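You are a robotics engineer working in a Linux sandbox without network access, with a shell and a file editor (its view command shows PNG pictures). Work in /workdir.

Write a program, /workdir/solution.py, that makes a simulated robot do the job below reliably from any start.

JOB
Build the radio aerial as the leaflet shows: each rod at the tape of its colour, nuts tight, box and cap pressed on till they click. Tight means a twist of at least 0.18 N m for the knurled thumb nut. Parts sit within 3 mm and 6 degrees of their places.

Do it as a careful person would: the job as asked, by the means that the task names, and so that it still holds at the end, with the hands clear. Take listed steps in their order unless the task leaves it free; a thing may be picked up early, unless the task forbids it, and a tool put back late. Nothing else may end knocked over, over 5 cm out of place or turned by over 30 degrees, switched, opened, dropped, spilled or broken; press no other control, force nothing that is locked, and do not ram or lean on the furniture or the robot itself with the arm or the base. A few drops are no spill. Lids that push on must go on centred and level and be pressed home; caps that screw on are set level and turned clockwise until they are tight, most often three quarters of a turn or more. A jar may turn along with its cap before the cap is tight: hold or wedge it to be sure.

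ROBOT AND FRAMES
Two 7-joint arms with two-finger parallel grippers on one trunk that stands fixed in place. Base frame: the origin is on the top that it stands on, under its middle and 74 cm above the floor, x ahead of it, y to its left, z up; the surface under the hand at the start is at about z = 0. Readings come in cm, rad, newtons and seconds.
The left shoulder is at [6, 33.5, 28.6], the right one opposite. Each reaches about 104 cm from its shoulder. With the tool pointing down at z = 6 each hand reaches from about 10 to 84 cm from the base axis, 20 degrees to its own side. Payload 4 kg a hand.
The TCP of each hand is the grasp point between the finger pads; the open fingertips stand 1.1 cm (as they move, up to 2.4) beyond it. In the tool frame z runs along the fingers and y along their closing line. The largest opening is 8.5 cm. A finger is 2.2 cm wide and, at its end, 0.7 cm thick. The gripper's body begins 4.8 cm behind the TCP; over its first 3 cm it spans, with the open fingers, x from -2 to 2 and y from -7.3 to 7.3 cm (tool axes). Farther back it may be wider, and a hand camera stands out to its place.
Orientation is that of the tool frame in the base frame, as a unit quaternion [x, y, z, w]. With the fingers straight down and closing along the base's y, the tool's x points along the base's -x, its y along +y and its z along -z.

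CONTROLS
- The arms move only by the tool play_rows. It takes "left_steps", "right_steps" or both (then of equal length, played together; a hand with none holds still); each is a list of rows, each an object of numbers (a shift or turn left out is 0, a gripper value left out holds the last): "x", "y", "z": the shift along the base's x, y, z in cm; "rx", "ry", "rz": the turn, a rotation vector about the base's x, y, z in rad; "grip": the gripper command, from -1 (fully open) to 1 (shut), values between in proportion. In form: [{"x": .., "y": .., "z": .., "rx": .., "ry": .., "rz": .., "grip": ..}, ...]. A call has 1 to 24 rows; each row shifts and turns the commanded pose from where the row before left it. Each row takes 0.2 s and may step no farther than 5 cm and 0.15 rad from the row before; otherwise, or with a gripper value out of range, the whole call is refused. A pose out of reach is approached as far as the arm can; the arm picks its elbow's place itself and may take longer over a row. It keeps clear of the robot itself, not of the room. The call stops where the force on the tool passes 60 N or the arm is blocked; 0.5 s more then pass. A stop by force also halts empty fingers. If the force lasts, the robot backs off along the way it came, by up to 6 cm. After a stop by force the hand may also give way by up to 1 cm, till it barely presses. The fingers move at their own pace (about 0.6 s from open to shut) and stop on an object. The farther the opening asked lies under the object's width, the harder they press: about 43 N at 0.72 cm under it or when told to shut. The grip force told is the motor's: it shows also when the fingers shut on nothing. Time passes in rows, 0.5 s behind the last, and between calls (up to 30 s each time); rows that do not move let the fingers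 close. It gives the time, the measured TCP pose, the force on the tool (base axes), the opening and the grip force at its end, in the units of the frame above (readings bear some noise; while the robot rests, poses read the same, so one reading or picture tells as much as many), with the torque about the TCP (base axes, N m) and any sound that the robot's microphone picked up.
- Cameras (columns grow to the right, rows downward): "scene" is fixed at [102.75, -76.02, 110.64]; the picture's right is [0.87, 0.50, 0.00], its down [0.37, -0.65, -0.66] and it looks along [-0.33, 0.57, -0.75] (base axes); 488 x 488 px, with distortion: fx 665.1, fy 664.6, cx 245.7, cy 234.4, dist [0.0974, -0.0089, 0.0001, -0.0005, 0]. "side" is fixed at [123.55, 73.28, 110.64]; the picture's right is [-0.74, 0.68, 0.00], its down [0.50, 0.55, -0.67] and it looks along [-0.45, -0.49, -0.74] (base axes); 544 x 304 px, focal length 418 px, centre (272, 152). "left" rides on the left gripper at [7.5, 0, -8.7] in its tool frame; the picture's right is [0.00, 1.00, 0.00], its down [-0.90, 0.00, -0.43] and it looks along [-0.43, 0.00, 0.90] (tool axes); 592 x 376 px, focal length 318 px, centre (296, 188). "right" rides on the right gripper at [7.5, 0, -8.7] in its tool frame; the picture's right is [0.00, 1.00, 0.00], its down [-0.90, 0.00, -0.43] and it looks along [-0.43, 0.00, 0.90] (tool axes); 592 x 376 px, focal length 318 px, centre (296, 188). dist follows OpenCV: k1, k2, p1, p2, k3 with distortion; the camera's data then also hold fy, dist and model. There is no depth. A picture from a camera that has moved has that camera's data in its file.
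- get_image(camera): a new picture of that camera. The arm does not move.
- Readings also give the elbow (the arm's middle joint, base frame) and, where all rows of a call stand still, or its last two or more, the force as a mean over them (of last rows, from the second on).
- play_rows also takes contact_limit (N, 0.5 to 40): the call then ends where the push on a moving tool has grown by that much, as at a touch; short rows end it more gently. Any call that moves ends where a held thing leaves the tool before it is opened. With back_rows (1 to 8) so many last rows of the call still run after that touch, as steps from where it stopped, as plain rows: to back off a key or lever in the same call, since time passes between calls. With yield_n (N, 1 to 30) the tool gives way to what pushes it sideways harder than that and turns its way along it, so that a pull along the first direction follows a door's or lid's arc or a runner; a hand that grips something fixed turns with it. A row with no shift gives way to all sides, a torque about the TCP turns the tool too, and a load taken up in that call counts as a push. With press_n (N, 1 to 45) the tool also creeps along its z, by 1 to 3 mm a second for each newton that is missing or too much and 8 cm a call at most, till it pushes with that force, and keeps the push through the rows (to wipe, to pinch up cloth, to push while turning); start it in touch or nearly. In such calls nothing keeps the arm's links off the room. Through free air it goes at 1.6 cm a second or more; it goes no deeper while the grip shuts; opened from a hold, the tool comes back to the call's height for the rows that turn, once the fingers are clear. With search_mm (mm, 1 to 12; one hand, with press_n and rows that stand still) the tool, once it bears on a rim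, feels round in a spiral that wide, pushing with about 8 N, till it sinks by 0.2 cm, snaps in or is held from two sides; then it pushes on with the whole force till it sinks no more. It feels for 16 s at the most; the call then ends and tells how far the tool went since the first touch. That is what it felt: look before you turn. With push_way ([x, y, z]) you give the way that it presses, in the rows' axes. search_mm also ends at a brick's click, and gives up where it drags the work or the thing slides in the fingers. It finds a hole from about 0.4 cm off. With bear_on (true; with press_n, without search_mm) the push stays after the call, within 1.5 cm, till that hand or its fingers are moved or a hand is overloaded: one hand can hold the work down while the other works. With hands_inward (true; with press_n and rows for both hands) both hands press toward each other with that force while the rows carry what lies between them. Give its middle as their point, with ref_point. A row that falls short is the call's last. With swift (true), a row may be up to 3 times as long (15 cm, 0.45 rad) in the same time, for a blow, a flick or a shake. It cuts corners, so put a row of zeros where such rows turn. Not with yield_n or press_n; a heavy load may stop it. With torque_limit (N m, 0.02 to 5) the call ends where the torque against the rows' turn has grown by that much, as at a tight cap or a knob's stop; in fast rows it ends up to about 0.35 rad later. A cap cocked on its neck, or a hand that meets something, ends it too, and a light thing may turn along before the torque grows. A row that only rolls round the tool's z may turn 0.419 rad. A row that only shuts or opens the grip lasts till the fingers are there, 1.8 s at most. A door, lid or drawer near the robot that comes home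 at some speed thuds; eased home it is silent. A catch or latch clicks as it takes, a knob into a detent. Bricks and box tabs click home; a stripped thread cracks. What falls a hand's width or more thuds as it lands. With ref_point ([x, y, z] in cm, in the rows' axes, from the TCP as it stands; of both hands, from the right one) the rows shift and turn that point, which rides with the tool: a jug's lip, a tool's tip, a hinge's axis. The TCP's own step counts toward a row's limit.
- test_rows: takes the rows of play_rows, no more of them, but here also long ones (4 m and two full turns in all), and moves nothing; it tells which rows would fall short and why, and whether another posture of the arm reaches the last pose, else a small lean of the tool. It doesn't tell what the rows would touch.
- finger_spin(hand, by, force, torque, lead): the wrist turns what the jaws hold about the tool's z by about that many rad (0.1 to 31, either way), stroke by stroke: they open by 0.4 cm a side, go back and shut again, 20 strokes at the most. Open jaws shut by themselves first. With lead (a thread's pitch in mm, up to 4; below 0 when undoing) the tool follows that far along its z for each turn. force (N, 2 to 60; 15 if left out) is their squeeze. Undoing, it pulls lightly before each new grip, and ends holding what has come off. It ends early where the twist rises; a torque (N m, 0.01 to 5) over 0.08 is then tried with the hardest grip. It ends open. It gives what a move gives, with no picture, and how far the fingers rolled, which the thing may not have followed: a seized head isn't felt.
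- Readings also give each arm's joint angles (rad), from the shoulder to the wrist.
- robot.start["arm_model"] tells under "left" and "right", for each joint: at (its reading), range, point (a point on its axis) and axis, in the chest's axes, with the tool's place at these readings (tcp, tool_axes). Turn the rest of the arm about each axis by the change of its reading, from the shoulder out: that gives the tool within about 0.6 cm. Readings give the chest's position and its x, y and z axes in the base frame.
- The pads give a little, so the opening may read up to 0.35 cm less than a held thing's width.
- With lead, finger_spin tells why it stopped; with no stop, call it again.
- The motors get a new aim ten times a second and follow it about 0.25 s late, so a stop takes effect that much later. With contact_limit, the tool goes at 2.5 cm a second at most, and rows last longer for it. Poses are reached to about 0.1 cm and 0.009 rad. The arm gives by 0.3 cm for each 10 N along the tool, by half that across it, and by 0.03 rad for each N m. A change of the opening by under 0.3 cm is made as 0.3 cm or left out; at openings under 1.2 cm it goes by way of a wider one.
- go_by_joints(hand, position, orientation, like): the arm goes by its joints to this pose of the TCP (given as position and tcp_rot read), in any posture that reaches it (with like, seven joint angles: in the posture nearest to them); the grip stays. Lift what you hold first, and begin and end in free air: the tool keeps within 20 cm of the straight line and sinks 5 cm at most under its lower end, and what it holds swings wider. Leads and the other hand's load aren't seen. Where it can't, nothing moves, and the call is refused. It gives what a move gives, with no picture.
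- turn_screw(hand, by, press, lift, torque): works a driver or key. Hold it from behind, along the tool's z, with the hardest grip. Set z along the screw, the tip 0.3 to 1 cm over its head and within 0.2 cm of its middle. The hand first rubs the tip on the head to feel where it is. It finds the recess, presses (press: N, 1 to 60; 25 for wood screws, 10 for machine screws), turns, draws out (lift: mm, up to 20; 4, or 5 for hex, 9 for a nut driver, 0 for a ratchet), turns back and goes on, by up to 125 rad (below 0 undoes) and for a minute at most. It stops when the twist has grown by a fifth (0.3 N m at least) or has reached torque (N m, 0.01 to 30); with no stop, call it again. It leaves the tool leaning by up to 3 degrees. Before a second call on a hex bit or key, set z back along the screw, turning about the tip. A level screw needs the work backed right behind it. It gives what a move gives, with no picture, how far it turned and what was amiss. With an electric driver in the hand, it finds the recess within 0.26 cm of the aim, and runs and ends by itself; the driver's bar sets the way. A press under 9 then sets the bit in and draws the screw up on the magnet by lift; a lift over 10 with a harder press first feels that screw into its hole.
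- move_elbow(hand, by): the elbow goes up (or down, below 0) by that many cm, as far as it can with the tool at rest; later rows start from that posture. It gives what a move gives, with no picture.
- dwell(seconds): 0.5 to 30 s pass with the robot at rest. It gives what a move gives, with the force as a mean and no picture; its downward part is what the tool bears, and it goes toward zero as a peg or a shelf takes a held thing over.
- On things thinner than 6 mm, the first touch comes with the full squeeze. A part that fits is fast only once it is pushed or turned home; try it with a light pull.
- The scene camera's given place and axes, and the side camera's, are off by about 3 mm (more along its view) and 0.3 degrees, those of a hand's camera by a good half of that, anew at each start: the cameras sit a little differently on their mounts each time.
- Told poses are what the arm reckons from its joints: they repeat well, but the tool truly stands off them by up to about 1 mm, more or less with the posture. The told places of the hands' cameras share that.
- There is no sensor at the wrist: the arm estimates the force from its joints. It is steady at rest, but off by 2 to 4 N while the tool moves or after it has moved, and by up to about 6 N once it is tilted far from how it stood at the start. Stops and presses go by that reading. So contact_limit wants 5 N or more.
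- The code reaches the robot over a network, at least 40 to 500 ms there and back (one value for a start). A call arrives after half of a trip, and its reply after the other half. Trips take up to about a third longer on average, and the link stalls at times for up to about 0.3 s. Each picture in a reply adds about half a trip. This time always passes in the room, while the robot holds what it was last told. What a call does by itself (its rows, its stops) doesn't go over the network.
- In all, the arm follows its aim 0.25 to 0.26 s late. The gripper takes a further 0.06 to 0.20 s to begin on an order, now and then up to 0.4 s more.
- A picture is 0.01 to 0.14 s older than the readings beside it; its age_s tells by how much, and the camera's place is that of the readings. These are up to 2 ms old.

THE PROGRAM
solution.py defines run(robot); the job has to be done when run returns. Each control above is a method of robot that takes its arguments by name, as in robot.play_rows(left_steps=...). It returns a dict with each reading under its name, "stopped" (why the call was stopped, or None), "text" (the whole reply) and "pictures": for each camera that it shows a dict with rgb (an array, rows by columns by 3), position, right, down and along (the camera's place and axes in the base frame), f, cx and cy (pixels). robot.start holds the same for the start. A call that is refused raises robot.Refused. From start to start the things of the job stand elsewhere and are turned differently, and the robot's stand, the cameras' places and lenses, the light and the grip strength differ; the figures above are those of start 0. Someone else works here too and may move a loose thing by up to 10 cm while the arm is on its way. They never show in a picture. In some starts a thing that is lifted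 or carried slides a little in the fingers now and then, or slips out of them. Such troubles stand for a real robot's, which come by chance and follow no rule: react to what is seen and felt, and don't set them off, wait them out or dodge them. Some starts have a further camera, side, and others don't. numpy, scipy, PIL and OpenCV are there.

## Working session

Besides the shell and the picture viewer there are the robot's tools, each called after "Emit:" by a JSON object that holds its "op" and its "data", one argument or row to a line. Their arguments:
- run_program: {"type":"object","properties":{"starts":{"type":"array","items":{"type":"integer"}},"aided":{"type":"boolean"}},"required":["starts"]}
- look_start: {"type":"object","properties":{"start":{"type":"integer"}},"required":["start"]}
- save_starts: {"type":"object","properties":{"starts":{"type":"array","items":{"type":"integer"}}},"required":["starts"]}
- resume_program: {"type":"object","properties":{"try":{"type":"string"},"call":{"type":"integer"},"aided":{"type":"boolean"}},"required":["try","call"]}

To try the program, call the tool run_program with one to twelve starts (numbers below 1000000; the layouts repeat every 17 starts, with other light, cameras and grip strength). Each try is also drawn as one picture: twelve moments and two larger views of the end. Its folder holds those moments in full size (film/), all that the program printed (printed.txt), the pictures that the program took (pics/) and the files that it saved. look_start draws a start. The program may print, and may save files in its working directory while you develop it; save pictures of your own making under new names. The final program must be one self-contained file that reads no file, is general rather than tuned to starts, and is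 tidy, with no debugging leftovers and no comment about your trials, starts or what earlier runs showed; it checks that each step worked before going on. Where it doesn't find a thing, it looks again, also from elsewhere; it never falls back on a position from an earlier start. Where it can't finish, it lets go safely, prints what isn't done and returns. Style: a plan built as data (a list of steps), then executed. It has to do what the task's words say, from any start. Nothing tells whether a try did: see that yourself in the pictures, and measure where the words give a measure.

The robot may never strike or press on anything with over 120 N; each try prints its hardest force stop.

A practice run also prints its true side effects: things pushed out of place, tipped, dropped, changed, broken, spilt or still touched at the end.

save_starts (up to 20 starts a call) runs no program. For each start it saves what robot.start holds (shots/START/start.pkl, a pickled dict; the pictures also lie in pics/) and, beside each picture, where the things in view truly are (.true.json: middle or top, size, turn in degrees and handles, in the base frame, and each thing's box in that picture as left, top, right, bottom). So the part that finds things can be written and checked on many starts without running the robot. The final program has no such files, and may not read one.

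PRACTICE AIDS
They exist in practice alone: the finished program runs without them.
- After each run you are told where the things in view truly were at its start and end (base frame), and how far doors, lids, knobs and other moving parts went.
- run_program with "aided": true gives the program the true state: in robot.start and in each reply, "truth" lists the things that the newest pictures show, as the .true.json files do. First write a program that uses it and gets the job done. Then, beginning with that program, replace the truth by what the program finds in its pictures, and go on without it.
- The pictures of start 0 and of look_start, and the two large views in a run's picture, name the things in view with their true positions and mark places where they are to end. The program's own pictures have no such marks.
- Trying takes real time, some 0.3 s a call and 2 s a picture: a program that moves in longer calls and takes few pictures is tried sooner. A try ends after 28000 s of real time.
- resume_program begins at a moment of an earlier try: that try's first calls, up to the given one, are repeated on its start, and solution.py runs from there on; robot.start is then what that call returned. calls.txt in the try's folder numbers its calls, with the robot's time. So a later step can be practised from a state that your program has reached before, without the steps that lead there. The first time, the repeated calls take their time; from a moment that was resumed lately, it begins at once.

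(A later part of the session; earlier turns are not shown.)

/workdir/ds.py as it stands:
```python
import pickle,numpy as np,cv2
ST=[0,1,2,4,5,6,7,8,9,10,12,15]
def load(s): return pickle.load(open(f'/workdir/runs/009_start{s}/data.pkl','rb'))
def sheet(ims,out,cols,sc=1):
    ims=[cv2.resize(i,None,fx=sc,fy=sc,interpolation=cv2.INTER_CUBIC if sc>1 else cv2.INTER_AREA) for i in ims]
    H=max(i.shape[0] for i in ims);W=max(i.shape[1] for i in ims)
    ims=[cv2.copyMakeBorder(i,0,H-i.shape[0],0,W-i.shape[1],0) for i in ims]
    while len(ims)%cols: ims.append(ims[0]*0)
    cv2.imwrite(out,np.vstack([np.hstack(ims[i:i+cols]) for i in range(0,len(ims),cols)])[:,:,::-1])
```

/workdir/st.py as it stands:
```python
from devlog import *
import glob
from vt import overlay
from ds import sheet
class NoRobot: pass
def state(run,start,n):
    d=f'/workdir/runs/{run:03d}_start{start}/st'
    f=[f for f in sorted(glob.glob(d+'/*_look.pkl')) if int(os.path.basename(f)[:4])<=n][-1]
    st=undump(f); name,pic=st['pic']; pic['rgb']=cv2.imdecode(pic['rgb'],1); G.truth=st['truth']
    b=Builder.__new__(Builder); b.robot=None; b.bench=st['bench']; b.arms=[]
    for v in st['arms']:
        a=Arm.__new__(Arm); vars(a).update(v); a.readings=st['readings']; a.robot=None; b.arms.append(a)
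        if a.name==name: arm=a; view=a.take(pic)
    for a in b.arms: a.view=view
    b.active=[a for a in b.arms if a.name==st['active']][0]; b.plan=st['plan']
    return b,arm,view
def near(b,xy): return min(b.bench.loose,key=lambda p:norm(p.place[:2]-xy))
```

```bash
cd /workdir && cat src/80_job.py
```

```text
# ---------------------------------------------------------------- the job

@dataclass(frozen=True, eq=False)
class Step:
    """One part goes down on a post of the aerial."""
    name: str
    kind: Kind
    seat: tuple             # its middle once it is in place: along the boom, and up
    rise: float             # how far above the seat it meets the post's top
    short: float            # how far above the seat it is let go
    finish: str = "check"   # what is done with it there: "check", "screw" or "snap"

    @property
    def pose(self):
        return shift(self.seat[0], 0, self.seat[1])


def make_plan(tapes):
    """The leaflet's steps; the tapes' colours tell which stud each rod belongs on."""
    studs = dict(zip(tapes, STUDS))
    return ([Step(f"saddle at the {colour} tape", SADDLE, (u, 4.8), 3.6, 0.1) for colour, u in studs.items()]
            + [Step(f"{colour} rod", RODS[colour], (studs[colour], 5.81), 2.85, 0.38) for colour in ("red", "yellow", "green", "blue")]
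            + [Step(f"thumb nut on the {colour} rod", NUT, (u, 7.05), 1.75, 0.55, "screw") for colour, u in studs.items()]
            + [Step("feed box", BOX, (PIN, 6.23), 0.8, 0.1, "snap"), Step("weather cap", CAP, (PIN, 8.3), 1.4, 0.1, "snap")])


TRIES = 16                  # for each step
TIGHT = 0.32                # N m
NUDGES = [(0, 0), (0, 0), (0.13, 0), (-0.13, 0), (0, 0.12), (0, -0.12), (0.25, 0), (-0.25, 0)]
SURVEY = [((32, 0), (8, 16)), ((2, 6), (22, 14)), ((-32, -3), (15, 16)), ((-32, 24), (15, 12)), ((-8, -9), (14, 10))]


class Builder:
    """Carries out the steps, and looks and tries again where one doesn't work."""

    def __init__(self, robot):
        self.robot = robot
        readings = dict(robot.start)
        self.arms = [Arm(robot, name, readings) for name in ("left", "right")]
        self.active = self.arms[0]
        self.bench = None

    # ---- getting about

    def park(self, arm):
        if norm(arm.tool[:3, 3] - arm.parking()[:3, 3]) > 3:
            self.travel(arm, arm.parking())
        if arm.contorted:
            arm.straighten()

    def use(self, arm):
        """Gets the other arm out of this one's way."""
        for other in self.arms:
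            if other is not arm:
                self.park(other)
        self.active = arm or self.active

    def travel(self, arm, T):
        way = clear_way(self.bench, arm, arm.stance(T), low=arm.held is not None)
        if way is None:
            raise Trouble(f"there is no clear way for the {arm.name} hand")
        arm.follow(way, 3.0 if arm.held else 4.5)

    def can_go(self, arm, poses):
        way = clear_way(self.bench, arm, arm.stance(poses[0]))
        return way is not None and arm.can_follow(way + [arm.stance(T) for T in poses[1:]])

    def look_at(self, points, distance, liked=None, variety=0):
        for arm, T in itertools.islice(outlooks(self.bench, self.arms, liked or self.active, points, distance, variety), 12):
            self.use(arm)
            if self.can_go(arm, [T]):
                self.travel(arm, T)
                arm.set_opening(WIDEST if distance > 30 else max(arm.opening, 6.0))
                return arm.look()
        raise Trouble("no hand gets a view of the place")

    # ---- finding things

    def fixed_views(self):
        names = [name for name in self.robot.start["pictures"] if name not in ("left", "right")]
        return [View(self.robot.get_image(camera=name)["pictures"][name]) for name in names]

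    def find_bench(self):
        """Finds the board, the leaflet and the parts, and gives the tapes' colours."""
        fixed = [View(picture) for name, picture in self.robot.start["pictures"].items() if name not in ("left", "right")]
        views = fixed + [arm.view for arm in self.arms]
        boom = find_board(views)
        for attempt in range(3):
            if boom is None:
                for arm in self.arms:
                    here, there = arm.now(), arm.stance(shift(4 * attempt, -12 * arm.side * attempt, 3) @ arm.parking())
                    arm.follow([np.array([*here[:2], max(here[2], there[2]), *here[3:]]), there], 4.5)
                fixed = self.fixed_views()
                views = fixed + [arm.look() for arm in self.arms]
                boom = find_board(views)
        if boom is None:
            raise Trouble("the board with the boom is not to be seen")
        self.bench = Bench(boom, find_leaflet(boom, views))
        for arm in self.arms:
            here = arm.now()
            arm.follow([arm.drawn_in(np.array([*here[:2], max(here[2], 34), *here[3:]]))], 4.5)
        self.use(None)
        fixed = self.fixed_views()
        for variety in range(3):
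            views = fixed + [self.view_of(region, 42 - 4 * variety, variety) for region in SURVEY]
            self.bench.boom = self.bench.cradle = levelled(refit_boom(self.bench.boom, views[len(fixed):], self.bench.aerial()[1:]).pose)
            self.bench.leaflet = find_leaflet(self.bench.boom, views)
            for view in views[len(fixed):]:
                self.bench.update(view)
            tapes = tape_colours(self.bench.boom, views[len(fixed):])
            if tapes:
                return tapes
        raise Trouble("the tapes' colours are not clear")

    def view_of(self, region, distance, variety):
        (x, y), (half_x, half_y) = region
        points = apply(self.bench.boom, grid(x + np.linspace(-half_x, half_x, 5), y + np.linspace(-half_y, half_y, 5), 2).reshape(-1, 3))
        return self.look_at(points, distance, variety=variety)

    def candidates(self, kind):
        """The loose parts of a kind: least troublesome first, then those that the aerial will hem in, then by the way to the rack."""
        def order(part):
            x, y, _ = apply(inverse(self.bench.boom), part.place)
            return part.failures // 2, min(np.hypot(x - u, y) for u in STUDS) > 7, x
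        return sorted((part for part in self.bench.loose if part.kind is kind), key=order)

    def find(self, kind, last_seen):
        """A loose part of this kind; if none is known, it is looked for, first where it was last."""
        regions = [(apply(inverse(self.bench.boom), last_seen)[:2], (13, 13))] if last_seen is not None else []
        for variety, region in itertools.product(range(4), regions + SURVEY):
            if not self.candidates(kind):
                self.bench.update(self.view_of(region, 42 - 3.5 * variety, variety))
        for variety in range(3):
            for along in (-13, 0, 13) if kind.name != "rod" and not self.candidates(kind) else ():
                view = self.view_of(((along, 0), (8, 3)), 27, variety)
                self.bench.discover(kind, view, self.bench.colours(view, on_top=True), on_top=True)
        if not self.candidates(kind):
            raise LookupError(f"no loose {kind.name} is to be seen")
        return self.candidates(kind)[0]

    def inspect(self, part, seat):
        """Looks at a part from close by, with the hand that is likely to take it."""
        liked = max(self.arms, key=lambda arm: (arm.reaches(at(DOWN, part.place + 4 * Z), -7), arm.reaches(at(DOWN, seat[:3, 3] + 7 * Z)),
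                                                arm is self.active))
        points, distance = part.place + grid((-3, 0, 3), (-3, 0, 3)).reshape(-1, 3), 21
        if part.kind.name == "rod":
            points, distance = np.vstack([points[::2]] + 3 * [tips(part.kind, part.pose)]), 24
        self.bench.update(self.look_at(points, distance, liked, part.failures), part)
        if part not in self.bench.loose:
            raise Trouble(f"the {part.kind.name} is not where it was")

    # ---- taking and setting down

    def choose(self, planner, moves):
        """The first of the moves that the arm can make."""
        for move in moves:
            pick, put = planner.part.pose @ move.grasp, move.goal @ move.grasp
            self.use(move.arm)
            if self.can_go(move.arm, [backed_off(pick, STAND_OFF), pick, shift(z=4) @ pick, shift(z=5) @ put, put, backed_off(put, 4.5)]):
                return move
            planner.refusals[move.arm, move.final] += 1
        return None

    def pick(self, part, move):
        arm, planned = move.arm, part.pose
        arm.set_opening(move.opening)
        self.travel(arm, backed_off(part.pose @ move.grasp, STAND_OFF))
        view = arm.look()
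        found = self.bench.refit(part, view, self.bench.colours(view), True)
        if found is None:
            self.bench.update(view, part)
            raise Trouble(f"the {part.kind.name} is not where it was")
        part.pose = min((found.pose @ twin for twin in part.kind.twins(72)), key=lambda T: norm(rotvec(T @ inverse(planned))))
        if move.width == TUBE:      # from here, the rod's roll shows less well than it did
            part.pose = at(turn(swing(planned[:3, 1], part.pose[:3, 1] * np.sign(planned[:3, 1] @ part.pose[:3, 1]))) @ planned, part.place)
        T = part.pose @ move.grasp
        beside, above = self.bench.room(make_hand(round(move.opening, 1)), T, self.bench.cloud(part))
        if norm(part.place - planned[:3, 3]) > 1.2 or norm(rotvec(part.pose @ inverse(planned))) > 0.3 or beside < 0:
            raise Trouble(f"the {part.kind.name} lies otherwise than it seemed")
        T = shift(z=max(0.15 - above, 0)) @ T
        arm.glide(backed_off(T, STAND_OFF - 0.5))
        if arm.creep(T, 0.45) > 0.35:
            raise Trouble(f"the fingers met something on their way to the {part.kind.name}")
        arm.set_opening(move.width - SQUEEZE)
        if not arm.grips or abs(arm.opening - move.width) > 0.25:
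            arm.set_opening(max(move.opening, arm.opening + 0.8))
            raise Trouble(f"the fingers did not close on the {part.kind.name} as they should")
        miss = apply(inverse(arm.tool), (part.pose @ move.grasp)[:3, 3])
        arm.held, arm.grasp = part, move.grasp @ shift(-miss[0], 0, -miss[2])
        self.bench.loose.remove(part)
        arm.glide(shift(z=CARRY) @ arm.tool, 1.2)

    def check_grasp(self, arm, view):
        """Measures how the part sits in the fingers. Gives it as a blind for other things."""
        shape, expected = arm.held.kind.shape, view.tool @ inverse(arm.grasp)
        as_taken = fit(shape, expected, [view], (0.3, 0.02, 0.008, 0.003, 0.006, 0.003), reaches=(6, 4, 3, 2, 2), axes=view.tool)
        starts = [as_taken.pose]
        if as_taken.share < 0.6:
            starts += [at(turn(pitch * view.tool[:3, 1]) @ expected, expected[:3, 3] + view.tool[:3, :3] @ (x, 0, z))
                       for x in (-0.5, 0, 0.5) for z in (-0.4, 0, 0.4, 0.8) for pitch in (-0.25, 0, 0.25)]
        slid = max((fit(shape, T, [view], (0.5, 0.02, 0.3, 0.005, 0.2, 0.005), reaches=(5, 4, 3, 2, 2), axes=view.tool) for T in starts), key=merit)
        differs = norm(slid.pose[:3, 3] - as_taken.pose[:3, 3]) > 0.25 or angle(slid.pose[:3, 2], as_taken.pose[:3, 2]) > 0.08
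        found = slid if differs and slid.share > max(as_taken.share + 0.15, 0.55) else as_taken
        if found.share > 0.35:
            arm.grasp = inverse(found.pose) @ view.tool
        return [(shape, view.tool @ inverse(arm.grasp))]

    def let_go(self, arm, gap=1.0):
        """Opens the fingers and draws them back. Gives the part, at the pose where it was let go."""
        part, arm.held = arm.held, None
        part.pose = arm.tool @ inverse(arm.grasp)
        arm.set_opening(arm.opening + gap)
        return part

    def put_down(self, arm, goal):
        self.travel(arm, shift(z=CARRY) @ goal @ arm.grasp)
        view = arm.look()
        self.bench.update(view, held=self.check_grasp(arm, view))
        if self.bench.room(arm.held.kind.shape, goal, self.bench.cloud(fixed=False))[0] < 0.8:
            raise Trouble("the place to set the part down is taken")
        arm.glide(shift(z=1.5) @ goal @ arm.grasp)
        arm.creep(shift(z=-0.25) @ goal @ arm.grasp, 0.2)
        part = self.let_go(arm)
        part.pose, part.seen_from = at(goal, (*part.place[:2], goal[2, 3])), 21
        self.bench.loose.append(part)
        arm.glide(backed_off(arm.tool, STAND_OFF))

    def push(self, planner):
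        """Pushes a hemmed-in part out into the open. Tells whether there was a way to."""
        pushes = list(itertools.islice(planner.pushes(), 1 + planner.part.failures))
        for arm, T, slide in reversed(pushes):
            self.use(arm)
            arm.set_opening(0)
            if self.can_go(arm, [backed_off(T, STAND_OFF), T, shift(*slide) @ T]):
                self.travel(arm, backed_off(T, STAND_OFF))
                if arm.creep(T, 0.3) < 0.8:
                    arm.creep(shift(*slide) @ T, 0.25)
                    planner.part.pose = shift(*(arm.tool - T)[:2, 3]) @ planner.part.pose
                arm.glide(backed_off(arm.tool, 4.5))
                return True
        return False

    # ---- mounting

    def seat(self, step, near):
        """The part's pose on its seat, turned as nearly as may be like the pose near."""
        T = self.bench.boom @ step.pose
        for below, local in self.bench.mounted.items():
            if step.kind.name == "rod" and below.kind is SADDLE and below.seat[0] == step.seat[0]:
                T = at(self.bench.boom @ local, T[:3, 3])
        if step.kind.round:
            return at(turn(swing(near[:3, 2], T[:3, 2])) @ near, T[:3, 3])
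        return min((T @ twin for twin in step.kind.twins()), key=lambda T: norm(rotvec(T @ inverse(near))))

    def thread_on(self, arm, step, goal):
        """Lowers the held part over its post. At a touch it backs off, measures again and tries a little to the side."""
        height = step.rise + 1.3
        self.travel(arm, shift(z=height) @ self.seat(step, goal) @ arm.grasp)
        for attempt, nudge in enumerate(NUDGES):
            view = arm.look()
            if not self.bench.track_boom(view, self.check_grasp(arm, view)):
                raise Trouble("the boom is not where it was")
            seated = self.seat(step, goal) @ arm.grasp
            if tilt(seated @ DOWN) > 0.55:
                raise Trouble(f"the {step.kind.name} has turned in the fingers")
            seated = shift(*(seated[:3, :2] @ nudge * (1, 1, 0))) @ seated
            above = lambda: arm.tool[2, 3] - seated[2, 3]
            for level in (height - 0.3, height - 0.7, height - 1.0):
                if level > step.rise + 0.2 or level == height - 0.3:
                    arm.creep(shift(z=level) @ seated, 0.2)
            if above() > step.rise - 0.4:
                arm.creep(shift(z=max(step.rise - 0.5, step.short)) @ seated, 0.1)
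            for _ in range(3):
                before = above()
                if step.short + 0.15 < before < step.rise - 0.3:
                    arm.creep(shift(z=step.short) @ seated, 0.2)
                if above() > before - 0.15:
                    break
            if above() < step.short + (0.22 if attempt < 2 else min(0.7, (step.rise - step.short) / 2)):     # it may have slid in the fingers
                return
            height = above() + 1.0
            arm.glide(shift(z=1.0) @ arm.tool, 0.5)
        raise Trouble(f"the {step.kind.name} does not go on")

    def measure_seated(self, arm, step, expected):
        """Looks at a part on its post, and gives its pose in the boom's frame, or None if it isn't there."""
        view = arm.look()
        self.bench.track_boom(view)
        seat, blinds = self.seat(step, expected), self.bench.aerial(without=step)
        fits = [fit(step.kind.shape, shift(z=z) @ seat, [view], (0.03, 0.03, 0.5, 0.01, 0.01, 0.06), blinds, (4, 3, 2, 2))
                for z in (0, 0.3, 0.6, 0.9)]
        found = max(fits, key=merit)
        return inverse(self.bench.boom) @ found.pose if found.share > 0.4 else None

    def go_over(self, place, opening, twist):
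        """Brings a hand, pointing straight down, to this place. Gives the arm."""
        for arm in sorted(self.arms, key=lambda arm: arm is not self.active):
            stances = [arm.stance(at(turn(a * Z) @ DOWN, place)) for a in np.arange(12) * np.pi / 6]
            middle = np.mean([stance[6] for stance in stances])
            for stance in sorted(stances, key=lambda stance: abs(stance[6] - arm.now()[6] - twist)):
                T = tool_at(stance)
                if abs(stance[6] - middle) < 1.7 and arm.reaches(T):
                    self.use(arm)
                    arm.set_opening(opening)
                    if self.can_go(arm, [T]):
                        self.travel(arm, T)
                        return arm
        raise Trouble("no hand gets over the place")

    def look_over(self, step, opening):
        """Brings a hand over a mounted part and measures it. Gives the arm, and the part's pose in the boom's frame."""
        expected = self.bench.boom @ self.bench.mounted[step]
        for twist in (0, 1.2, -1.2):
            arm = self.go_over(expected[:3, 3] + (step.kind.size[2] / 2 + 6) * Z, opening, twist)
            local = self.measure_seated(arm, step, expected)
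            if local is not None:
                return arm, local
        del self.bench.mounted[step]
        raise Trouble(f"the {step.kind.name} is not on its post")

    def screw(self, step):
        """Runs the nut down and tightens it."""
        arm, local = self.look_over(step, 4.0)
        grip = (NUT.hold - NUT.depths[0] + fingertip(NUT.size[0])) * Z
        T = at(turn(swing(arm.tool[:3, 2], -Z)) @ arm.tool, apply(self.bench.boom, (step.seat[0], 0, local[2, 3])) + grip)
        for level in (1.5, 0.4, 0):
            arm.creep(shift(z=level) @ T, 0.4)
        for _ in range(5):
            stopped = arm.call("finger_spin", hand=arm.name, by=31.0, torque=TIGHT, lead=1.0)
            if stopped:
                break
        arm.set_opening(4.0)
        arm.glide(shift(z=4.5) @ arm.tool)
        if "twist" not in (stopped or "") or self.look_over(step, 4.0)[1][2, 3] > step.seat[1] + 0.25:
            raise Trouble("the nut does not tighten")

    def press(self, arm, forces, further=0):
        """Presses down with growing force, and at last so many small steps further, till a click is heard."""
        down = [0, 0, -1]
        for force in forces:
            if not arm.clicked:
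                arm.play([{}] * 6, press_n=force, push_way=down)
        if further and not arm.clicked:
            arm.play([{"z": -0.1}] * further)
        arm.play([{}] * 7, press_n=5, push_way=down)

    def snap(self, step):
        """Presses a part home with the shut fingertips."""
        if self.active.clicked:
            return
        arm, _ = self.look_over(step, 4.0)
        top = apply(self.bench.boom, (step.seat[0], 0, step.kind.shape.bounds[1][2] + step.seat[1]))
        T = at(turn(swing(arm.tool[:3, 2], -Z)) @ arm.tool, top + fingertip(0) * Z)
        arm.set_opening(0)
        arm.glide(shift(z=2) @ T)
        arm.creep(T, 0.2)
        self.press(arm, (25, 35, 45), further=5)
        arm.glide(shift(z=3.5) @ arm.tool)
        if not arm.clicked:
            raise Trouble(f"the {step.kind.name} does not click")

    def check(self, step):
        """Makes sure that a part has sunk down to its seat."""
        local = self.measure_seated(self.active, step, self.bench.boom @ self.bench.mounted[step])
        if local is None or local[2, 3] > step.seat[1] + 0.3:
            _, local = self.look_over(step, 4.0)
        if local[2, 3] > step.seat[1] + 0.3:
            del self.bench.mounted[step]
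            self.bench.loose.append(Part(step.kind, self.bench.boom @ local, 21))
            raise Trouble(f"the {step.kind.name} does not sit as it should")
        self.bench.mounted[step] = at(flattened(step.kind, local), step.pose[:3, 3])

    def mount(self, arm, step, goal):
        """Sets the held part on its post, and presses it if it snaps on."""
        self.thread_on(arm, step, goal)
        if step.finish == "snap":
            arm.set_opening(0)
            self.press(arm, (14, 20, 26))
        part = self.let_go(arm)
        self.bench.mounted[step] = inverse(self.bench.boom) @ self.seat(step, part.pose)
        arm.glide(backed_off(arm.tool, 4.5))

    # ---- a whole step

    def advance(self, part, step):
        """Makes one move: the part to its seat or to a better place, or a neighbour out of its way."""
        seat = shift(z=step.short) @ self.bench.boom @ step.pose
        self.inspect(part, seat)
        planner = Planner(self.bench, self.arms, self.active, part)
        move = self.choose(planner, planner.first_moves(seat))
        if move is None and part.failures and self.push(planner):
            return
        others = [other for other in self.bench.loose if other is not part and norm(other.place - part.place) < 9]
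        if move is None and others and part.failures:
            part = min(others, key=lambda other: norm(other.place - part.place))
            self.inspect(part, part.pose)
            planner = Planner(self.bench, self.arms, self.active, part)
            move = self.choose(planner, planner.moves_aside())
        if move is None:
            raise Trouble(f"no hand can take the {part.kind.name}")
        self.pick(part, move)
        if move.final:
            self.mount(move.arm, step, move.goal)
        else:
            self.put_down(move.arm, move.goal)

    def recover(self):
        """Gets the working hand free, and sets down what it holds."""
        arm = self.active
        if arm.tool[2, 3] < 12.5:
            arm.rise(min(5, 13 - arm.tool[2, 3]))
        if arm.held:
            planner = Planner(self.bench, [arm], arm, arm.held)
            for goal in itertools.islice(planner.resting_places(arm), 12):
                if self.can_go(arm, [shift(z=5) @ goal @ arm.grasp, goal @ arm.grasp]):
                    return self.put_down(arm, goal)
            raise Trouble(f"there is no place to set the {arm.held.kind.name} down")
        if arm.contorted:
            self.park(arm)

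    def do(self, step):
        part, last_seen, trouble = None, None, None
        for arm in self.arms:
            arm.clicked = False
        for _ in range(TRIES):
            try:
                if trouble:
                    self.recover()
                if step in self.bench.mounted:
                    return getattr(self, step.finish)(step)
                if trouble or part not in self.bench.loose:
                    part = self.find(step.kind, last_seen)
                trouble = None
                self.advance(part, step)
            except (Trouble, self.robot.Refused) as error:
                trouble = error
                if part is not None:
                    part.failures, part.seen_from = part.failures + 1, CLOSE + 1
                    last_seen = part.place if part in self.bench.loose else self.active.tool[:3, 3]
        raise LookupError(str(trouble or f"the {step.kind.name} does not get nearer to its place"))

    def withdraw(self):
        """Sets down what is held and takes both hands clear of the aerial."""
        for act in (self.recover, lambda: self.use(None)):
            try:
                act()
            except (Trouble, self.robot.Refused) as error:
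                print(f"While withdrawing: {error}.")


def run(robot):
    builder = Builder(robot)
    try:
        plan = make_plan(builder.find_bench())
    except (Trouble, robot.Refused) as error:
        print(f"Nothing is done: {error}.")
        return
    for index, step in enumerate(plan):
        try:
            builder.do(step)
        except LookupError as error:
            print(f"Not done ({error}): " + ", ".join(left.name for left in plan[index:]) + ".")
            break
    else:
        print("The aerial is built.")
    builder.withdraw()
```

```bash
cd /workdir && cat devlog.py rp.py t5.py stress.py L && ls runs | tail -30
```

```text
"""Development wrapper: logs what the program does, saves its state, and restores it for resumed tries."""
import os,sys,time,pickle,io,traceback,json
import numpy as np, cv2
cv2.setNumThreads(1)
import aerial as A
from aerial import *
np.set_printoptions(precision=2,suppress=True,linewidth=200)
KINDS={'saddle':SADDLE,'nut':NUT,'box':BOX,'cap':CAP,**RODS}
KN={id(v):k for k,v in KINDS.items()}
class P(pickle.Pickler):
    def persistent_id(s,o):
        if isinstance(o,Kind): return KN[id(o)]
class U(pickle.Unpickler):
    def persistent_load(s,k): return KINDS[k]
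def dump(o,f): P(open(f,'wb')).dump(o)
def undump(f): return U(open(f,'rb')).load()
G=type('G',(),{})(); G.n=0; G.t=0; G.truth=[]; G.log=None; G.b=None; G.plan=None; G.pic=None
def log(*a):
    if G.log: print(f'{G.n:4d} {G.t:6.1f}',*a,file=G.log,flush=True)
class Proxy:
    def __init__(s,r): s.r=r; s.start=r.start; s.Refused=r.Refused
    def __getattr__(s,name):
        def f(**k):
            G.n+=1
            try: rep=getattr(s.r,name)(**k)
            except s.Refused as e: log('   REFUSED',name,e); raise
            G.t=rep.get('time',G.t)
            if name=='get_image':
                G.truth=rep.get('truth',[]); G.pic=(k['camera'],rep['pictures'][k['camera']])
                if G.b and G.b.bench: save(f'st/{G.n:04d}_look.pkl',G.pic)
            elif name=='test_rows':
                if 'fall short' in rep['text']: log('   . test_rows',rep['text'][:250].replace('\n',' '))
            else:
                h=k.get('hand') or ('left' if 'left_steps' in k else 'right'); rows=k.get(h+'_steps',[])
                o={a:b for a,b in k.items() if 'steps' not in a and a!='hand'}
                log('   .',name[:6],h[0],len(rows),o or '','p',np.array(rep[h+'_position']),'F',rep[h+'_contact_force'],'w',rep[h+'_gripper_width'],'g',rep[h+'_gripper_force'],'q7',rep[h+'_joint angles'][6],('STOP '+rep['stopped']) if rep['stopped'] else '',('HEARD '+str(rep['heard'])) if rep.get('heard') else '')
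                if name=='finger_spin': log('   .',[l for l in rep['text'].split('\n') if not l.startswith(('hardest','stops so','time','left','right','chest'))])
            return rep
        return f
def save(f,pic=None,**k):
    b=G.b
    if pic: pic=(pic[0],{**pic[1],'rgb':cv2.imencode('.png',np.asarray(pic[1]['rgb']))[1]})
    dump(dict(bench=b.bench,plan=G.plan,n=G.n,active=b.active.name,pic=pic,truth=G.truth,readings={k:v for k,v in b.arms[0].readings.items() if k!='pictures'},
              arms=[{k:v for k,v in vars(a).items() if k not in('robot','readings','view')} for a in b.arms],**k),f)
def desc(kind,T):
    s=f'{KN[id(kind)]} {T[:3,3]} yaw {np.degrees(np.arctan2(T[1,0],T[0,0])):.0f} tilt {np.degrees(tilt(T)):.0f}'
    c=[t for t in G.truth if (KN[id(kind)]+'-' if kind.name=='rod' else kind.name) in t['name']]
    if c:
        t=min(c,key=lambda t:norm(t['centre']-T[:3,3])); s+=f"  (err {T[:3,3]-t['centre']} true yaw {t['yaw']} tilt {t['tilt']})"
    return s
def bdesc(T):
    s=f'boom {T[:3,3]} yaw {np.degrees(np.arctan2(T[1,0],T[0,0])):.2f}'
    for t in G.truth:
        if 'boom' in t['name']: s+=f" true {t['centre']} {t['yaw']} {t['tilt']}"
    return s
def wrap_(cls,name,before=None,after=None):
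    if not hasattr(cls,name): return
    f=getattr(cls,name)
    def g(*a,**k):
        if before: before(*a,**k)
        r=f(*a,**k)
        if after: after(r,*a,**k)
        return r
    setattr(cls,name,g)
def tinit(s,m):
    Exception.__init__(s,m); fr=sys._getframe(1); log('TROUBLE',m,'@',fr.f_code.co_name,'<',fr.f_back.f_code.co_name,'<',fr.f_back.f_back.f_code.co_name)
Trouble.__init__=tinit
old={}
def upd0(s,*a,**k): old.clear(); old.update({p:p.pose for p in s.loose})
def upd1(r,s,*a,**k):
    for p in old:
        if p not in s.loose: log('  - gone',desc(p.kind,p.pose))
    for p in s.loose:
        if p not in old: log('  + new',desc(p.kind,p.pose))
        elif norm(p.place-old[p][:3,3])>0.5 or norm(rotvec(p.pose@inverse(old[p])))>0.3: log('  ~ moved',desc(p.kind,p.pose))
def pick0(s,part,m):
    log('pick',m.arm.name,'final' if m.final else f'to {m.goal[:3,3]}',desc(part.kind,part.pose),f'lean {np.degrees(tilt(part.pose@m.grasp@DOWN)):.0f}/{np.degrees(tilt(m.goal@m.grasp@DOWN)):.0f} open {m.opening:.1f} width {m.width}')
def grasp0(s,arm,view): G.g=arm.grasp
def grasp1(r,s,arm,view):
    d=inverse(arm.grasp)@G.g; log('  grasp moved',(inverse(arm.grasp)-inverse(G.g))[:3,3],np.degrees(rotvec(inverse(arm.grasp)@G.g)),desc(arm.held.kind,view.tool@inverse(arm.grasp)))
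def do0(s,step):
    log('==== STEP',step.name,f'cpu {time.process_time():.0f}'); save(f'st/{G.n:04d}_step.pkl',step=G.plan.index(step))
def install():
    wrap_(Bench,'update',upd0,upd1)
    wrap_(Bench,'refit',None,lambda r,s,part,view,col,thorough: thorough and log('  refit',desc(part.kind,r.pose) if r else f'{part.kind.name} None',f'share {r.share:.2f}' if r else ''))
    wrap_(Bench,'track_boom',None,lambda r,s,*a,**k: log('  track',r,bdesc(s.boom)))
    wrap_(Builder,'pick',pick0)
    wrap_(Builder,'check_grasp',grasp0,grasp1)
    wrap_(Builder,'measure_seated',None,lambda r,s,arm,step,e: log('  seated',None if r is None else f'local {r[:3,3]} '+desc(step.kind,s.bench.boom@r)))
    wrap_(Builder,'find_bench',None,lambda r,s: log('bench',r,bdesc(s.bench.boom),'leaflet',s.bench.leaflet[:3,3]))
    wrap_(Builder,'do',do0)
    for n in('recover','put_down','thread_on','screw','snap','withdraw','view_of','push'): wrap_(Builder,n,lambda *a,n=n,**k: log(' >',n))
    mp=A.make_plan
    def make_plan(t): G.plan=mp(t); return G.plan if G.upto is None else G.plan[:G.upto]
    A.make_plan=make_plan
    init=Builder.__init__
    def binit(s,robot): init(s,robot); G.b=s; log('calibration',[a.camera_error[:3,3] for a in s.arms])
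    Builder.__init__=binit
def run(robot,resume=None,upto=None,then=None):
    os.makedirs('st',exist_ok=True); G.log=open('log.txt','w'); G.upto=upto; install(); robot=Proxy(robot)
    try:
        if resume is None: A.run(robot)
        else:
            st=undump(resume); G.n=st['n']; G.plan=st['plan']; n=resume.split('_start')[1].split('/')[0]
            now=robot.start; robot.start=pickle.load(open(os.path.dirname(resume)+'/start.pkl','rb')); pickle.dump(robot.start,open('st/start.pkl','wb'))
            b=Builder(robot); b.bench=st['bench']; b.bench.cradle=getattr(b.bench,'cradle',levelled(b.bench.boom)); b.arms[0].readings.update(st['readings'])
            for a,v in zip(b.arms,st['arms']): vars(a).update(v)
            b.active=[a for a in b.arms if a.name==st['active']][0]
            if then: then(b,st)
            else:
                for step in G.plan[st['step']:upto]: b.do(step)
                b.withdraw()
    except BaseException:
        log('CRASH',traceback.format_exc()); print(traceback.format_exc()[-600:])
    finally:
        if resume is None: pickle.dump(robot.start,open('st/start.pkl','wb'))
        log('END',f'cpu {time.process_time():.0f}')
"""pictures of a plain run -> views"""
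from st import *
import json
def picture(run,s,n,name=None):
    f=glob.glob(f'runs/{run:03d}_start{s}/pics/{n:03d}_{name or "*"}.png')[0]
    return f.split('_')[-1][:-4],{**json.load(open(f[:-3]+'json')),'rgb':cv2.imread(f)[...,::-1].copy()}
def draw(view,things,scale=2.5,crop=None):
    im=cv2.resize(view.rgb.astype(np.uint8),None,fx=scale,fy=scale,interpolation=cv2.INTER_CUBIC)
    for (shape,T),c in zip(things,[(0,255,0),(255,0,255),(0,255,255),(255,255,0)]*3):
        for q in view.project(apply(T,view.edges_of(shape,T)[:,:3])): cv2.circle(im,tuple(((q+0.5)*scale).astype(int)),1,c,-1)
    if crop: im=im[int(crop[1]*scale):int(crop[3]*scale),int(crop[0]*scale):int(crop[2]*scale)]
    return im[...,::-1]
from rp import *
ims=[]
a=list(map(int,sys.argv[1:]))
for run,s,n in zip(a[::3],a[1::3],a[2::3]):
    b,arm,v=state(run,s,n); im=draw(v,[p.solid for p in b.bench.loose if v.shows(p.place[None])[0]],1.25).copy(); cv2.putText(im,f'{s}/{n}',(5,20),0,0.7,(255,0,255),2); ims.append(im)
if len(ims)%2: ims.append(0*ims[0])
cv2.imwrite('view/a.png',np.vstack([np.hstack(ims[i:i+2]) for i in range(0,len(ims),2)]))
"""Dev only: drops parts at random points of their carry."""
from devlog import *
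def setup(chance,noscrew=True,seed=0):
    rng=np.random.default_rng(seed+int(os.getcwd().split('start')[-1])); done=set(); S=type('S',(),{})(); S.step=None
    do=Builder.do
    def do2(self,step):
        S.step=step
        try: return do(self,step)
        except LookupError as e:
            log('GAVE UP',step.name,e); print('GAVE UP',step.name,e)
            if step.kind.name in('saddle','rod','box'): raise
    Builder.do=do2
    travel=Builder.travel
    def travel2(self,arm,T):
        if arm.held and S.step not in done:
            done.add(S.step)
            if rng.random()<chance[arm.held.kind.name]:
                play=arm.play
                def play2(rows,**k):
                    del arm.play
                    n=int(rng.uniform(0.05,0.8)*len(rows)); log('DROP',arm.held.kind.name,n,'of',len(rows))
                    g=float(1-2*(arm.opening+0.7)/WIDEST)
                    return play(rows[:n]+[{**r,'grip':g} for r in rows[n:n+2]])
                arm.play=play2
        return travel(self,arm,T)
    Builder.travel=travel2
    if noscrew: Builder.screw=lambda self,step: None
#!/bin/bash
# L run start [from to] : log without the call lines ; with -c all lines
f=/workdir/runs/$(printf %03d $1)_start$2/log.txt
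if [ "$5" = c ]; then awk -v a=${3:-0} -v b=${4:-99999} '$1>=a&&$1<=b' $f | cut -c1-230; else awk -v a=${3:-0} -v b=${4:-99999} '$1>=a&&$1<=b' $f | grep -v '    \. ' | cut -c1-200; fi
015_start28
016_start34
016_start35
017_start34
017_start35
017_start36
017_start38
018_start38
019_start40
019_start41
019_start42
019_start43
019_start44
019_start45
020_start46
020_start47
020_start48
020_start49
021_start47
022_start47
023_start44
024_start44
025_start45
026_start43
027_start50
027_start51
027_start52
027_start53
027_start55
027_start56
```

```bash
cd /workdir && ./L 027 56 | grep -v "^ *$" | cut -c1-220 | sed -n 1,140p
```

```text
awk: fatal: cannot open file `/workdir/runs/023_start56/log.txt' for reading: No such file or directory
```

```bash
cd /workdir && sed -i 's/printf %03d $1/printf %03d $((10#$1))/' L && ./L 27 56 | sed -n 1,150p; cat st.py
```

```text
   0    0.0 calibration [array([-0.03, -0.24,  0.24]), array([ 0.13,  0.11, -0.23])]
   5   25.7  > view_of
   8   29.1  > view_of
  11   34.2  > view_of
  14   38.8  > view_of
  17   41.9  > view_of
  20   45.2   + new red [48.03 38.21  2.57] yaw 90 tilt 8  (err [ 0.03  0.21 -0.03] true yaw 90.0 tilt 15)
  20   45.2   + new yellow [48.01 28.64  2.57] yaw 90 tilt 7  (err [ 0.01  0.24 -0.03] true yaw 90.0 tilt 15)
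  20   45.2   + new green [48.04 42.97  2.57] yaw -90 tilt 7  (err [ 0.04  0.17 -0.03] true yaw 90.0 tilt 15)
  20   45.2   + new blue [48.02 33.42  2.57] yaw 90 tilt 7  (err [ 0.02  0.22 -0.03] true yaw 90.0 tilt 15)
  20   45.2   + new nut [ 42.68 -29.75   1.6 ] yaw -0 tilt 0  (err [ 0.18  0.35 -0.  ] true yaw -103.0 tilt 0)
  20   45.2   + new nut [ 30.25 -29.33   0.7 ] yaw 6 tilt 0  (err [ 0.25  0.37 -0.  ] true yaw 69.0 tilt 0)
  20   45.2   + new nut [ 49.47 -29.9    1.6 ] yaw 0 tilt 0  (err [ 0.17  0.3  -0.  ] true yaw -20.0 tilt 0)
  20   45.2   + new saddle [ 38.65 -13.51   1.98] yaw 116 tilt 0  (err [ 0.15  0.19 -0.02] true yaw -64.0 tilt 0)
  20   45.2   + new saddle [58.11  0.8   1.98] yaw 66 tilt 0  (err [ 0.11  0.2  -0.02] true yaw 66.0 tilt 0)
  20   45.2   + new box [ 38.93 -39.01   2.67] yaw 27 tilt 90  (err [ 0.03  0.29 -0.03] true yaw 26.0 tilt 90)
  20   45.2   + new nut [ 62.2 -25.4   1.6] yaw -0 tilt 0  (err [-0.   0.2 -0. ] true yaw 173.0 tilt 0)
  20   45.2   + new cap [ 53.56 -39.17   1.81] yaw 0 tilt 0  (err [-0.04  0.23 -0.09] true yaw -21.0 tilt 0)
  20   45.2   + new saddle [ 61.06 -37.06   1.98] yaw 51 tilt 0  (err [-0.04  0.24 -0.02] true yaw -129.0 tilt 0)
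  20   45.2   + new saddle [ 62.69 -12.25   1.98] yaw 19 tilt 0  (err [-0.01  0.15 -0.02] true yaw 19.0 tilt 0)
  20   45.2 bench ('red', 'yellow', 'green', 'blue') boom [48.08  3.15  0.  ] yaw 89.96 true [48.0, 3.0, 5.3] 90.0 0 leaflet [28.44  4.81  0.13]
  20   45.2 ==== STEP saddle at the red tape cpu 26
  24   67.1   refit cap [ 53.43 -39.47   1.81] yaw -0 tilt 0  (err [-0.17 -0.07 -0.09] true yaw -21.0 tilt 0) share 0.82
  24   67.1   refit saddle [ 60.85 -37.41   1.97] yaw 51 tilt 0  (err [-0.25 -0.11 -0.03] true yaw -129.0 tilt 0) share 0.66
  25   67.1 pick right final saddle [ 60.85 -37.41   1.97] yaw 51 tilt 0  (err [-0.25 -0.11 -0.03] true yaw -129.0 tilt 0) lean 0/0 open 5.2 width 3.6
  28   73.2   refit saddle [ 60.9  -37.35   1.95] yaw 52 tilt 0  (err [-0.2  -0.05 -0.05] true yaw -129.0 tilt 0) share 0.63
  32   81.5  > thread_on
  35   89.4   grasp moved [-0.21  0.    0.28] [-0.05 -0.95  0.12] saddle [ 48.04 -14.     9.42] yaw 90 tilt 1  (err [-0.16 -0.2  -0.28] true yaw -90.0 tilt 0)
  35   89.4   track True boom [47.82  2.8  -0.01] yaw 89.93 true [48.0, 3.0, 5.3] 90.0 0
  43  103.8   track True boom [47.83  2.83 -0.03] yaw 89.93 true [48.0, 3.0, 5.3] 90.0 0
  43  103.8   seated local [-16.95  -0.02   4.55] saddle [ 47.83 -14.12   4.51] yaw 90 tilt 0  (err [-0.17 -0.22 -0.29] true yaw -90.0 tilt 0)
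  43  103.8 ==== STEP saddle at the yellow tape cpu 30
  47  108.1   refit saddle [ 38.28 -13.86   1.98] yaw 116 tilt 0  (err [-0.22 -0.16 -0.02] true yaw -64.0 tilt 0) share 0.69
  48  108.1 pick right final saddle [ 38.28 -13.86   1.98] yaw 116 tilt 0  (err [-0.22 -0.16 -0.02] true yaw -64.0 tilt 0) lean 0/0 open 5.2 width 3.6
  51  113.8   refit saddle [ 38.22 -13.82   1.95] yaw 116 tilt 0  (err [-0.28 -0.12 -0.05] true yaw -64.0 tilt 0) share 0.76
  55  122.1  > thread_on
  55  122.1 DROP saddle 12 of 16
  56  126.3 TROUBLE the saddle slipped out of the fingers @ check_hold < follow < travel
  56  126.3  > recover
  61  131.1   refit saddle [ 62.56 -12.47   1.98] yaw 18 tilt 0  (err [-0.14 -0.07 -0.02] true yaw 19.0 tilt 0) share 0.69
  62  131.1 pick right final saddle [ 62.56 -12.47   1.98] yaw 18 tilt 0  (err [-0.14 -0.07 -0.02] true yaw 19.0 tilt 0) lean 0/0 open 4.2 width 2.6
  65  137.2   refit saddle [ 62.45 -12.48   1.96] yaw 18 tilt 0  (err [-0.25 -0.08 -0.04] true yaw 19.0 tilt 0) share 0.62
  69  145.4  > thread_on
  71  150.2   grasp moved [-0.19  0.01  0.36] [ 0.13 -0.49 -0.34] saddle [47.98 -4.2   9.28] yaw 90 tilt 1  (err [-0.12 -0.2  -0.32] true yaw 91.0 tilt 0)
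  71  150.2   track True boom [47.73  2.75 -0.05] yaw 89.97 true [48.0, 3.0, 5.3] 90.0 0
  79  164.9   track True boom [47.69  2.74 -0.04] yaw 89.92 true [48.0, 2.9, 5.3] 90.0 0
  79  164.9   seated local [-7.06  0.03  4.88] saddle [47.65 -4.32  4.83] yaw 90 tilt 0  (err [-0.35 -0.12  0.03] true yaw 89.0 tilt 0)
  79  164.9 ==== STEP saddle at the green tape cpu 37
  83  169.5   refit saddle [57.77  0.42  1.98] yaw 66 tilt 0  (err [-0.23 -0.18 -0.02] true yaw 66.0 tilt 0) share 0.74
  84  169.5 pick right final saddle [57.77  0.42  1.98] yaw 66 tilt 0  (err [-0.23 -0.18 -0.02] true yaw 66.0 tilt 0) lean 0/0 open 4.2 width 2.6
  87  175.8   refit saddle [57.71  0.39  1.97] yaw 66 tilt 0  (err [-0.29 -0.21 -0.03] true yaw 66.0 tilt 0) share 0.62
  91  184.7  > thread_on
  93  188.6   grasp moved [-0.17  0.    0.3 ] [ 0.01  1.21 -0.04] saddle [47.82  7.75  9.37] yaw 90 tilt 1  (err [-0.08 -0.15 -0.33] true yaw 90.0 tilt 0)
  93  188.6   track True boom [47.74  2.76 -0.03] yaw 89.89 true [48.0, 2.9, 5.3] 90.0 0
  99  197.8   grasp moved [-0.  0. -0.] [ 0.   -0.06 -0.01] saddle [47.67  7.79  9.05] yaw 90 tilt 0  (err [-0.13 -0.21 -0.35] true yaw 90.0 tilt 1)
  99  197.8   track True boom [47.7   2.72 -0.03] yaw 89.92 true [48.0, 2.9, 5.3] 90.0 0
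 105  210.2   track True boom [47.7   2.72 -0.02] yaw 90.01 true [48.0, 2.9, 5.3] 90.0 0
 105  210.2   seated local [ 5.02 -0.09  4.69] saddle [47.79  7.74  4.66] yaw 90 tilt 0  (err [-0.21 -0.26 -0.14] true yaw 90.0 tilt 0)
 105  210.2 ==== STEP saddle at the blue tape cpu 42
 105  210.2  > view_of
 109  217.3   ~ moved red [47.86 37.72  2.57] yaw 90 tilt 19  (err [-0.14 -0.28 -0.03] true yaw 90.0 tilt 15)
 109  217.3   ~ moved green [47.87 42.43  2.57] yaw -90 tilt 15  (err [-0.13 -0.37 -0.03] true yaw 90.0 tilt 15)
 109  217.3   ~ moved blue [47.87 33.    2.29] yaw 90 tilt 12  (err [-0.13 -0.2  -0.31] true yaw 90.0 tilt 15)
 109  217.3  > view_of
 112  222.4   + new saddle [43.94 -2.39  1.98] yaw 117 tilt 180  (err [-0.26 -0.09 -0.02] true yaw -64.0 tilt 180)
 115  226.7   refit saddle [43.89 -2.51  1.96] yaw 116 tilt 180  (err [-0.31 -0.21 -0.04] true yaw -64.0 tilt 180) share 0.66
 115  226.7 TROUBLE no hand can take the saddle @ advance < do < do2
 115  226.7  > recover
 119  240.6   refit saddle [44.07 -2.63  1.97] yaw 116 tilt 180  (err [-0.13 -0.33 -0.03] true yaw -64.0 tilt 180) share 0.57
 119  240.6  > push
 131  283.1   refit saddle [42.75  2.9   1.99] yaw 77 tilt 180  (err [ 0.05  0.1  -0.01] true yaw -103.0 tilt 180) share 0.81
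 131  283.1   ~ moved saddle [42.75  2.9   1.99] yaw 77 tilt 180  (err [ 0.05  0.1  -0.01] true yaw -103.0 tilt 180)
 131  283.1  > push
 142  320.1   refit saddle [42.18  1.85  1.97] yaw 77 tilt 180  (err [-0.12 -0.35 -0.03] true yaw -103.0 tilt 180) share 0.65
 142  320.1   ~ moved saddle [42.18  1.85  1.97] yaw 77 tilt 180  (err [-0.12 -0.35 -0.03] true yaw -103.0 tilt 180)
 143  320.1 pick right to [37.7   1.72  2.67] saddle [42.18  1.85  1.97] yaw 77 tilt 180  (err [-0.12 -0.35 -0.03] true yaw -103.0 tilt 180) lean 30/60 open 3.6 width 2.6
 146  330.1   refit saddle [42.5   1.84  1.97] yaw 77 tilt 180  (err [ 0.2  -0.36 -0.03] true yaw -103.0 tilt 180) share 0.70
 146  330.1 TROUBLE the saddle lies otherwise than it seemed @ pick < g < advance
 146  330.1  > recover
 152  341.9   refit saddle [42.06  2.    1.98] yaw 77 tilt 180  (err [-0.24 -0.2  -0.02] true yaw -103.0 tilt 180) share 0.70
 153  341.9 pick right to [37.7   1.72  2.67] saddle [42.06  2.    1.98] yaw 77 tilt 180  (err [-0.24 -0.2  -0.02] true yaw -103.0 tilt 180) lean 30/60 open 3.6 width 2.6
 157  355.3   refit saddle [42.47  1.83  1.97] yaw 77 tilt 180  (err [ 0.17 -0.37 -0.03] true yaw -103.0 tilt 180) share 0.71
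 161  363.7  > put_down
 164  373.3   grasp moved [-0.19  0.    0.37] [-0.06 -0.75 -0.1 ] saddle [37.72  2.09  5.14] yaw -180 tilt 91  (err [-0.08 -0.11  0.04] true yaw 0.0 tilt 91)
 172  388.0   refit saddle [37.66  1.59  2.68] yaw 180 tilt 90  (err [-0.24 -0.21 -0.02] true yaw 0.0 tilt 90) share 0.83
 173  388.0 pick right to [37.7   1.72  1.96] saddle [37.66  1.59  2.68] yaw 180 tilt 90  (err [-0.24 -0.21 -0.02] true yaw 0.0 tilt 90) lean 30/60 open 4.2 width 2.6
 176  396.0   refit saddle None 
 176  396.0   refit saddle None 
 176  396.0   - gone saddle [37.66  1.59  2.68] yaw 180 tilt 90  (err [-0.24 -0.21 -0.02] true yaw 0.0 tilt 90)
 176  396.0 TROUBLE the saddle is not where it was @ pick < g < advance
 176  396.0  > recover
 177  399.9  > view_of
 181  404.4   - gone nut [ 49.14 -30.39   1.59] yaw 0 tilt 0  (err [-0.16 -0.19 -0.01] true yaw -20.0 tilt 0)
 181  404.4   + new nut [ 49.13 -29.89   1.6 ] yaw -0 tilt 0  (err [-0.17  0.31 -0.  ] true yaw -20.0 tilt 0)
 181  404.4   + new saddle [37.86  1.73  2.69] yaw -180 tilt 90  (err [-0.04 -0.07 -0.01] true yaw 0.0 tilt 90)
 184  408.6   refit saddle [37.8   1.64  2.68] yaw 180 tilt 90  (err [-0.1  -0.16 -0.02] true yaw 0.0 tilt 90) share 0.81
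 185  408.6 pick right to [37.7   1.72  1.96] saddle [37.8   1.64  2.68] yaw 180 tilt 90  (err [-0.1  -0.16 -0.02] true yaw 0.0 tilt 90) lean 30/60 open 4.2 width 2.6
 188  415.3   refit saddle None 
 188  415.3   refit saddle None 
 188  415.3   - gone saddle [37.8   1.64  2.68] yaw 180 tilt 90  (err [-0.1  -0.16 -0.02] true yaw 0.0 tilt 90)
 188  415.3 TROUBLE the saddle is not where it was @ pick < g < advance
 188  415.3  > recover
 189  419.2  > view_of
 193  423.3   + new saddle [37.86  1.78  2.69] yaw 180 tilt 90  (err [-0.04 -0.02 -0.01] true yaw 0.0 tilt 90)
 196  427.2   refit saddle [37.79  1.67  2.68] yaw 180 tilt 90  (err [-0.11 -0.13 -0.02] true yaw 0.0 tilt 90) share 0.78
 197  427.2 pick right to [37.7   1.72  1.96] saddle [37.79  1.67  2.68] yaw 180 tilt 90  (err [-0.11 -0.13 -0.02] true yaw 0.0 tilt 90) lean 30/60 open 4.2 width 2.6
 200  433.7   refit saddle None 
 200  433.7   refit saddle None 
 200  433.7   - gone saddle [37.79  1.67  2.68] yaw 180 tilt 90  (err [-0.11 -0.13 -0.02] true yaw 0.0 tilt 90)
 200  433.7 TROUBLE the saddle is not where it was @ pick < g < advance
 200  433.7  > recover
 201  437.5  > view_of
 205  442.9   + new saddle [37.86  1.78  2.69] yaw -179 tilt 90  (err [-0.04 -0.02 -0.01] true yaw 0.0 tilt 90)
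 208  446.9   refit saddle [37.78  1.64  2.68] yaw 180 tilt 90  (err [-0.12 -0.16 -0.02] true yaw 0.0 tilt 90) share 0.79
 209  446.9 pick right to [37.7   1.72  1.96] saddle [37.78  1.64  2.68] yaw 180 tilt 90  (err [-0.12 -0.16 -0.02] true yaw 0.0 tilt 90) lean 30/60 open 4.2 width 2.6
 212  453.8   refit saddle None 
 212  453.8   refit saddle None 
 212  453.8   - gone saddle [37.78  1.64  2.68] yaw 180 tilt 90  (err [-0.12 -0.16 -0.02] true yaw 0.0 tilt 90)
 212  453.8 TROUBLE the saddle is not where it was @ pick < g < advance
 212  453.8  > recover
 213  457.6  > view_of
 217  462.1   + new saddle [37.87  1.77  2.69] yaw 179 tilt 90  (err [-0.03 -0.03 -0.01] true yaw 0.0 tilt 90)
 220  466.1   refit saddle [37.8   1.64  2.68] yaw 180 tilt 90  (err [-0.1  -0.16 -0.02] true yaw 0.0 tilt 90) share 0.79
 221  466.1 pick right to [37.7   1.72  1.96] saddle [37.8   1.64  2.68] yaw 180 tilt 90  (err [-0.1  -0.16 -0.02] true yaw 0.0 tilt 90) lean 30/60 open 4.2 width 2.6
 224  473.0   refit saddle None 
 224  473.0   refit saddle None 
 224  473.0   - gone saddle [37.8   1.64  2.68] yaw 180 tilt 90  (err [-0.1  -0.16 -0.02] true yaw 0.0 tilt 90)
 224  473.0 TROUBLE the saddle is not where it was @ pick < g < advance
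 224  473.0  > recover
 225  476.9  > view_of
 229  481.7   + new saddle [37.89  1.75  2.69] yaw 180 tilt 90  (err [-0.01 -0.05 -0.01] true yaw 0.0 tilt 90)
 232  485.8   refit saddle [37.8   1.63  2.68] yaw 180 tilt 90  (err [-0.1  -0.17 -0.02] true yaw 0.0 tilt 90) share 0.77
 233  485.8 pick right to [37.7   1.72  1.96] saddle [37.8   1.63  2.68] yaw 180 tilt 90  (err [-0.1  -0.17 -0.02] true yaw 0.0 tilt 90) lean 30/60 open 4.2 width 2.6
 236  492.2   refit saddle None 
 236  492.2   refit saddle None 
 236  492.2   - gone saddle [37.8   1.63  2.68] yaw 180 tilt 90  (err [-0.1  -0.17 -0.02] true yaw 0.0 tilt 90)
 236  492.2 TROUBLE the saddle is not where it was @ pick < g < advance
 236  492.2  > recover
 237  496.1  > view_of
 241  500.6   + new saddle [37.87  1.73  2.69] yaw -179 tilt 90  (err [-0.03 -0.07 -0.01] true yaw 0.0 tilt 90)
 244  504.5   refit saddle [37.81  1.63  2.68] yaw 180 tilt 90  (err [-0.09 -0.17 -0.02] true yaw 0.0 tilt 90) share 0.80
 245  504.5 pick right to [37.7   1.72  1.96] saddle [37.81  1.63  2.68] yaw 180 tilt 90  (err [-0.09 -0.17 -0.02] true yaw 0.0 tilt 90) lean 30/60 open 4.2 width 2.6
 248  511.8   refit saddle None 
 248  511.8   refit saddle None 
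 248  511.8   - gone saddle [37.81  1.63  2.68] yaw 180 tilt 90  (err [-0.09 -0.17 -0.02] true yaw 0.0 tilt 90)
 248  511.8 TROUBLE the saddle is not where it was @ pick < g < advance
 248  511.8  > recover
 249  515.7  > view_of
 253  519.8   + new saddle [37.9   1.72  2.69] yaw -180 tilt 90  (err [ 0.   -0.08 -0.01] true yaw 0.0 tilt 90)
 256  523.7   refit saddle [37.81  1.63  2.68] yaw 179 tilt 90  (err [-0.09 -0.17 -0.02] true yaw 0.0 tilt 90) share 0.79
from devlog import *
import glob
from vt import overlay
from ds import sheet
class NoRobot: pass
def state(run,start,n):
    d=f'/workdir/runs/{run:03d}_start{start}/st'
    f=[f for f in sorted(glob.glob(d+'/*_look.pkl')) if int(os.path.basename(f)[:4])<=n][-1]
    st=undump(f); name,pic=st['pic']; pic['rgb']=cv2.imdecode(pic['rgb'],1); G.truth=st['truth']
    b=Builder.__new__(Builder); b.robot=None; b.bench=st['bench']; b.arms=[]
    for v in st['arms']:
        a=Arm.__new__(Arm); vars(a).update(v); a.readings=st['readings']; a.robot=None; b.arms.append(a)
        if a.name==name: arm=a; view=a.take(pic)
    for a in b.arms: a.view=view
    b.active=[a for a in b.arms if a.name==st['active']][0]; b.plan=st['plan']
    return b,arm,view
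def near(b,xy): return min(b.bench.loose,key=lambda p:norm(p.place[:2]-xy))
```

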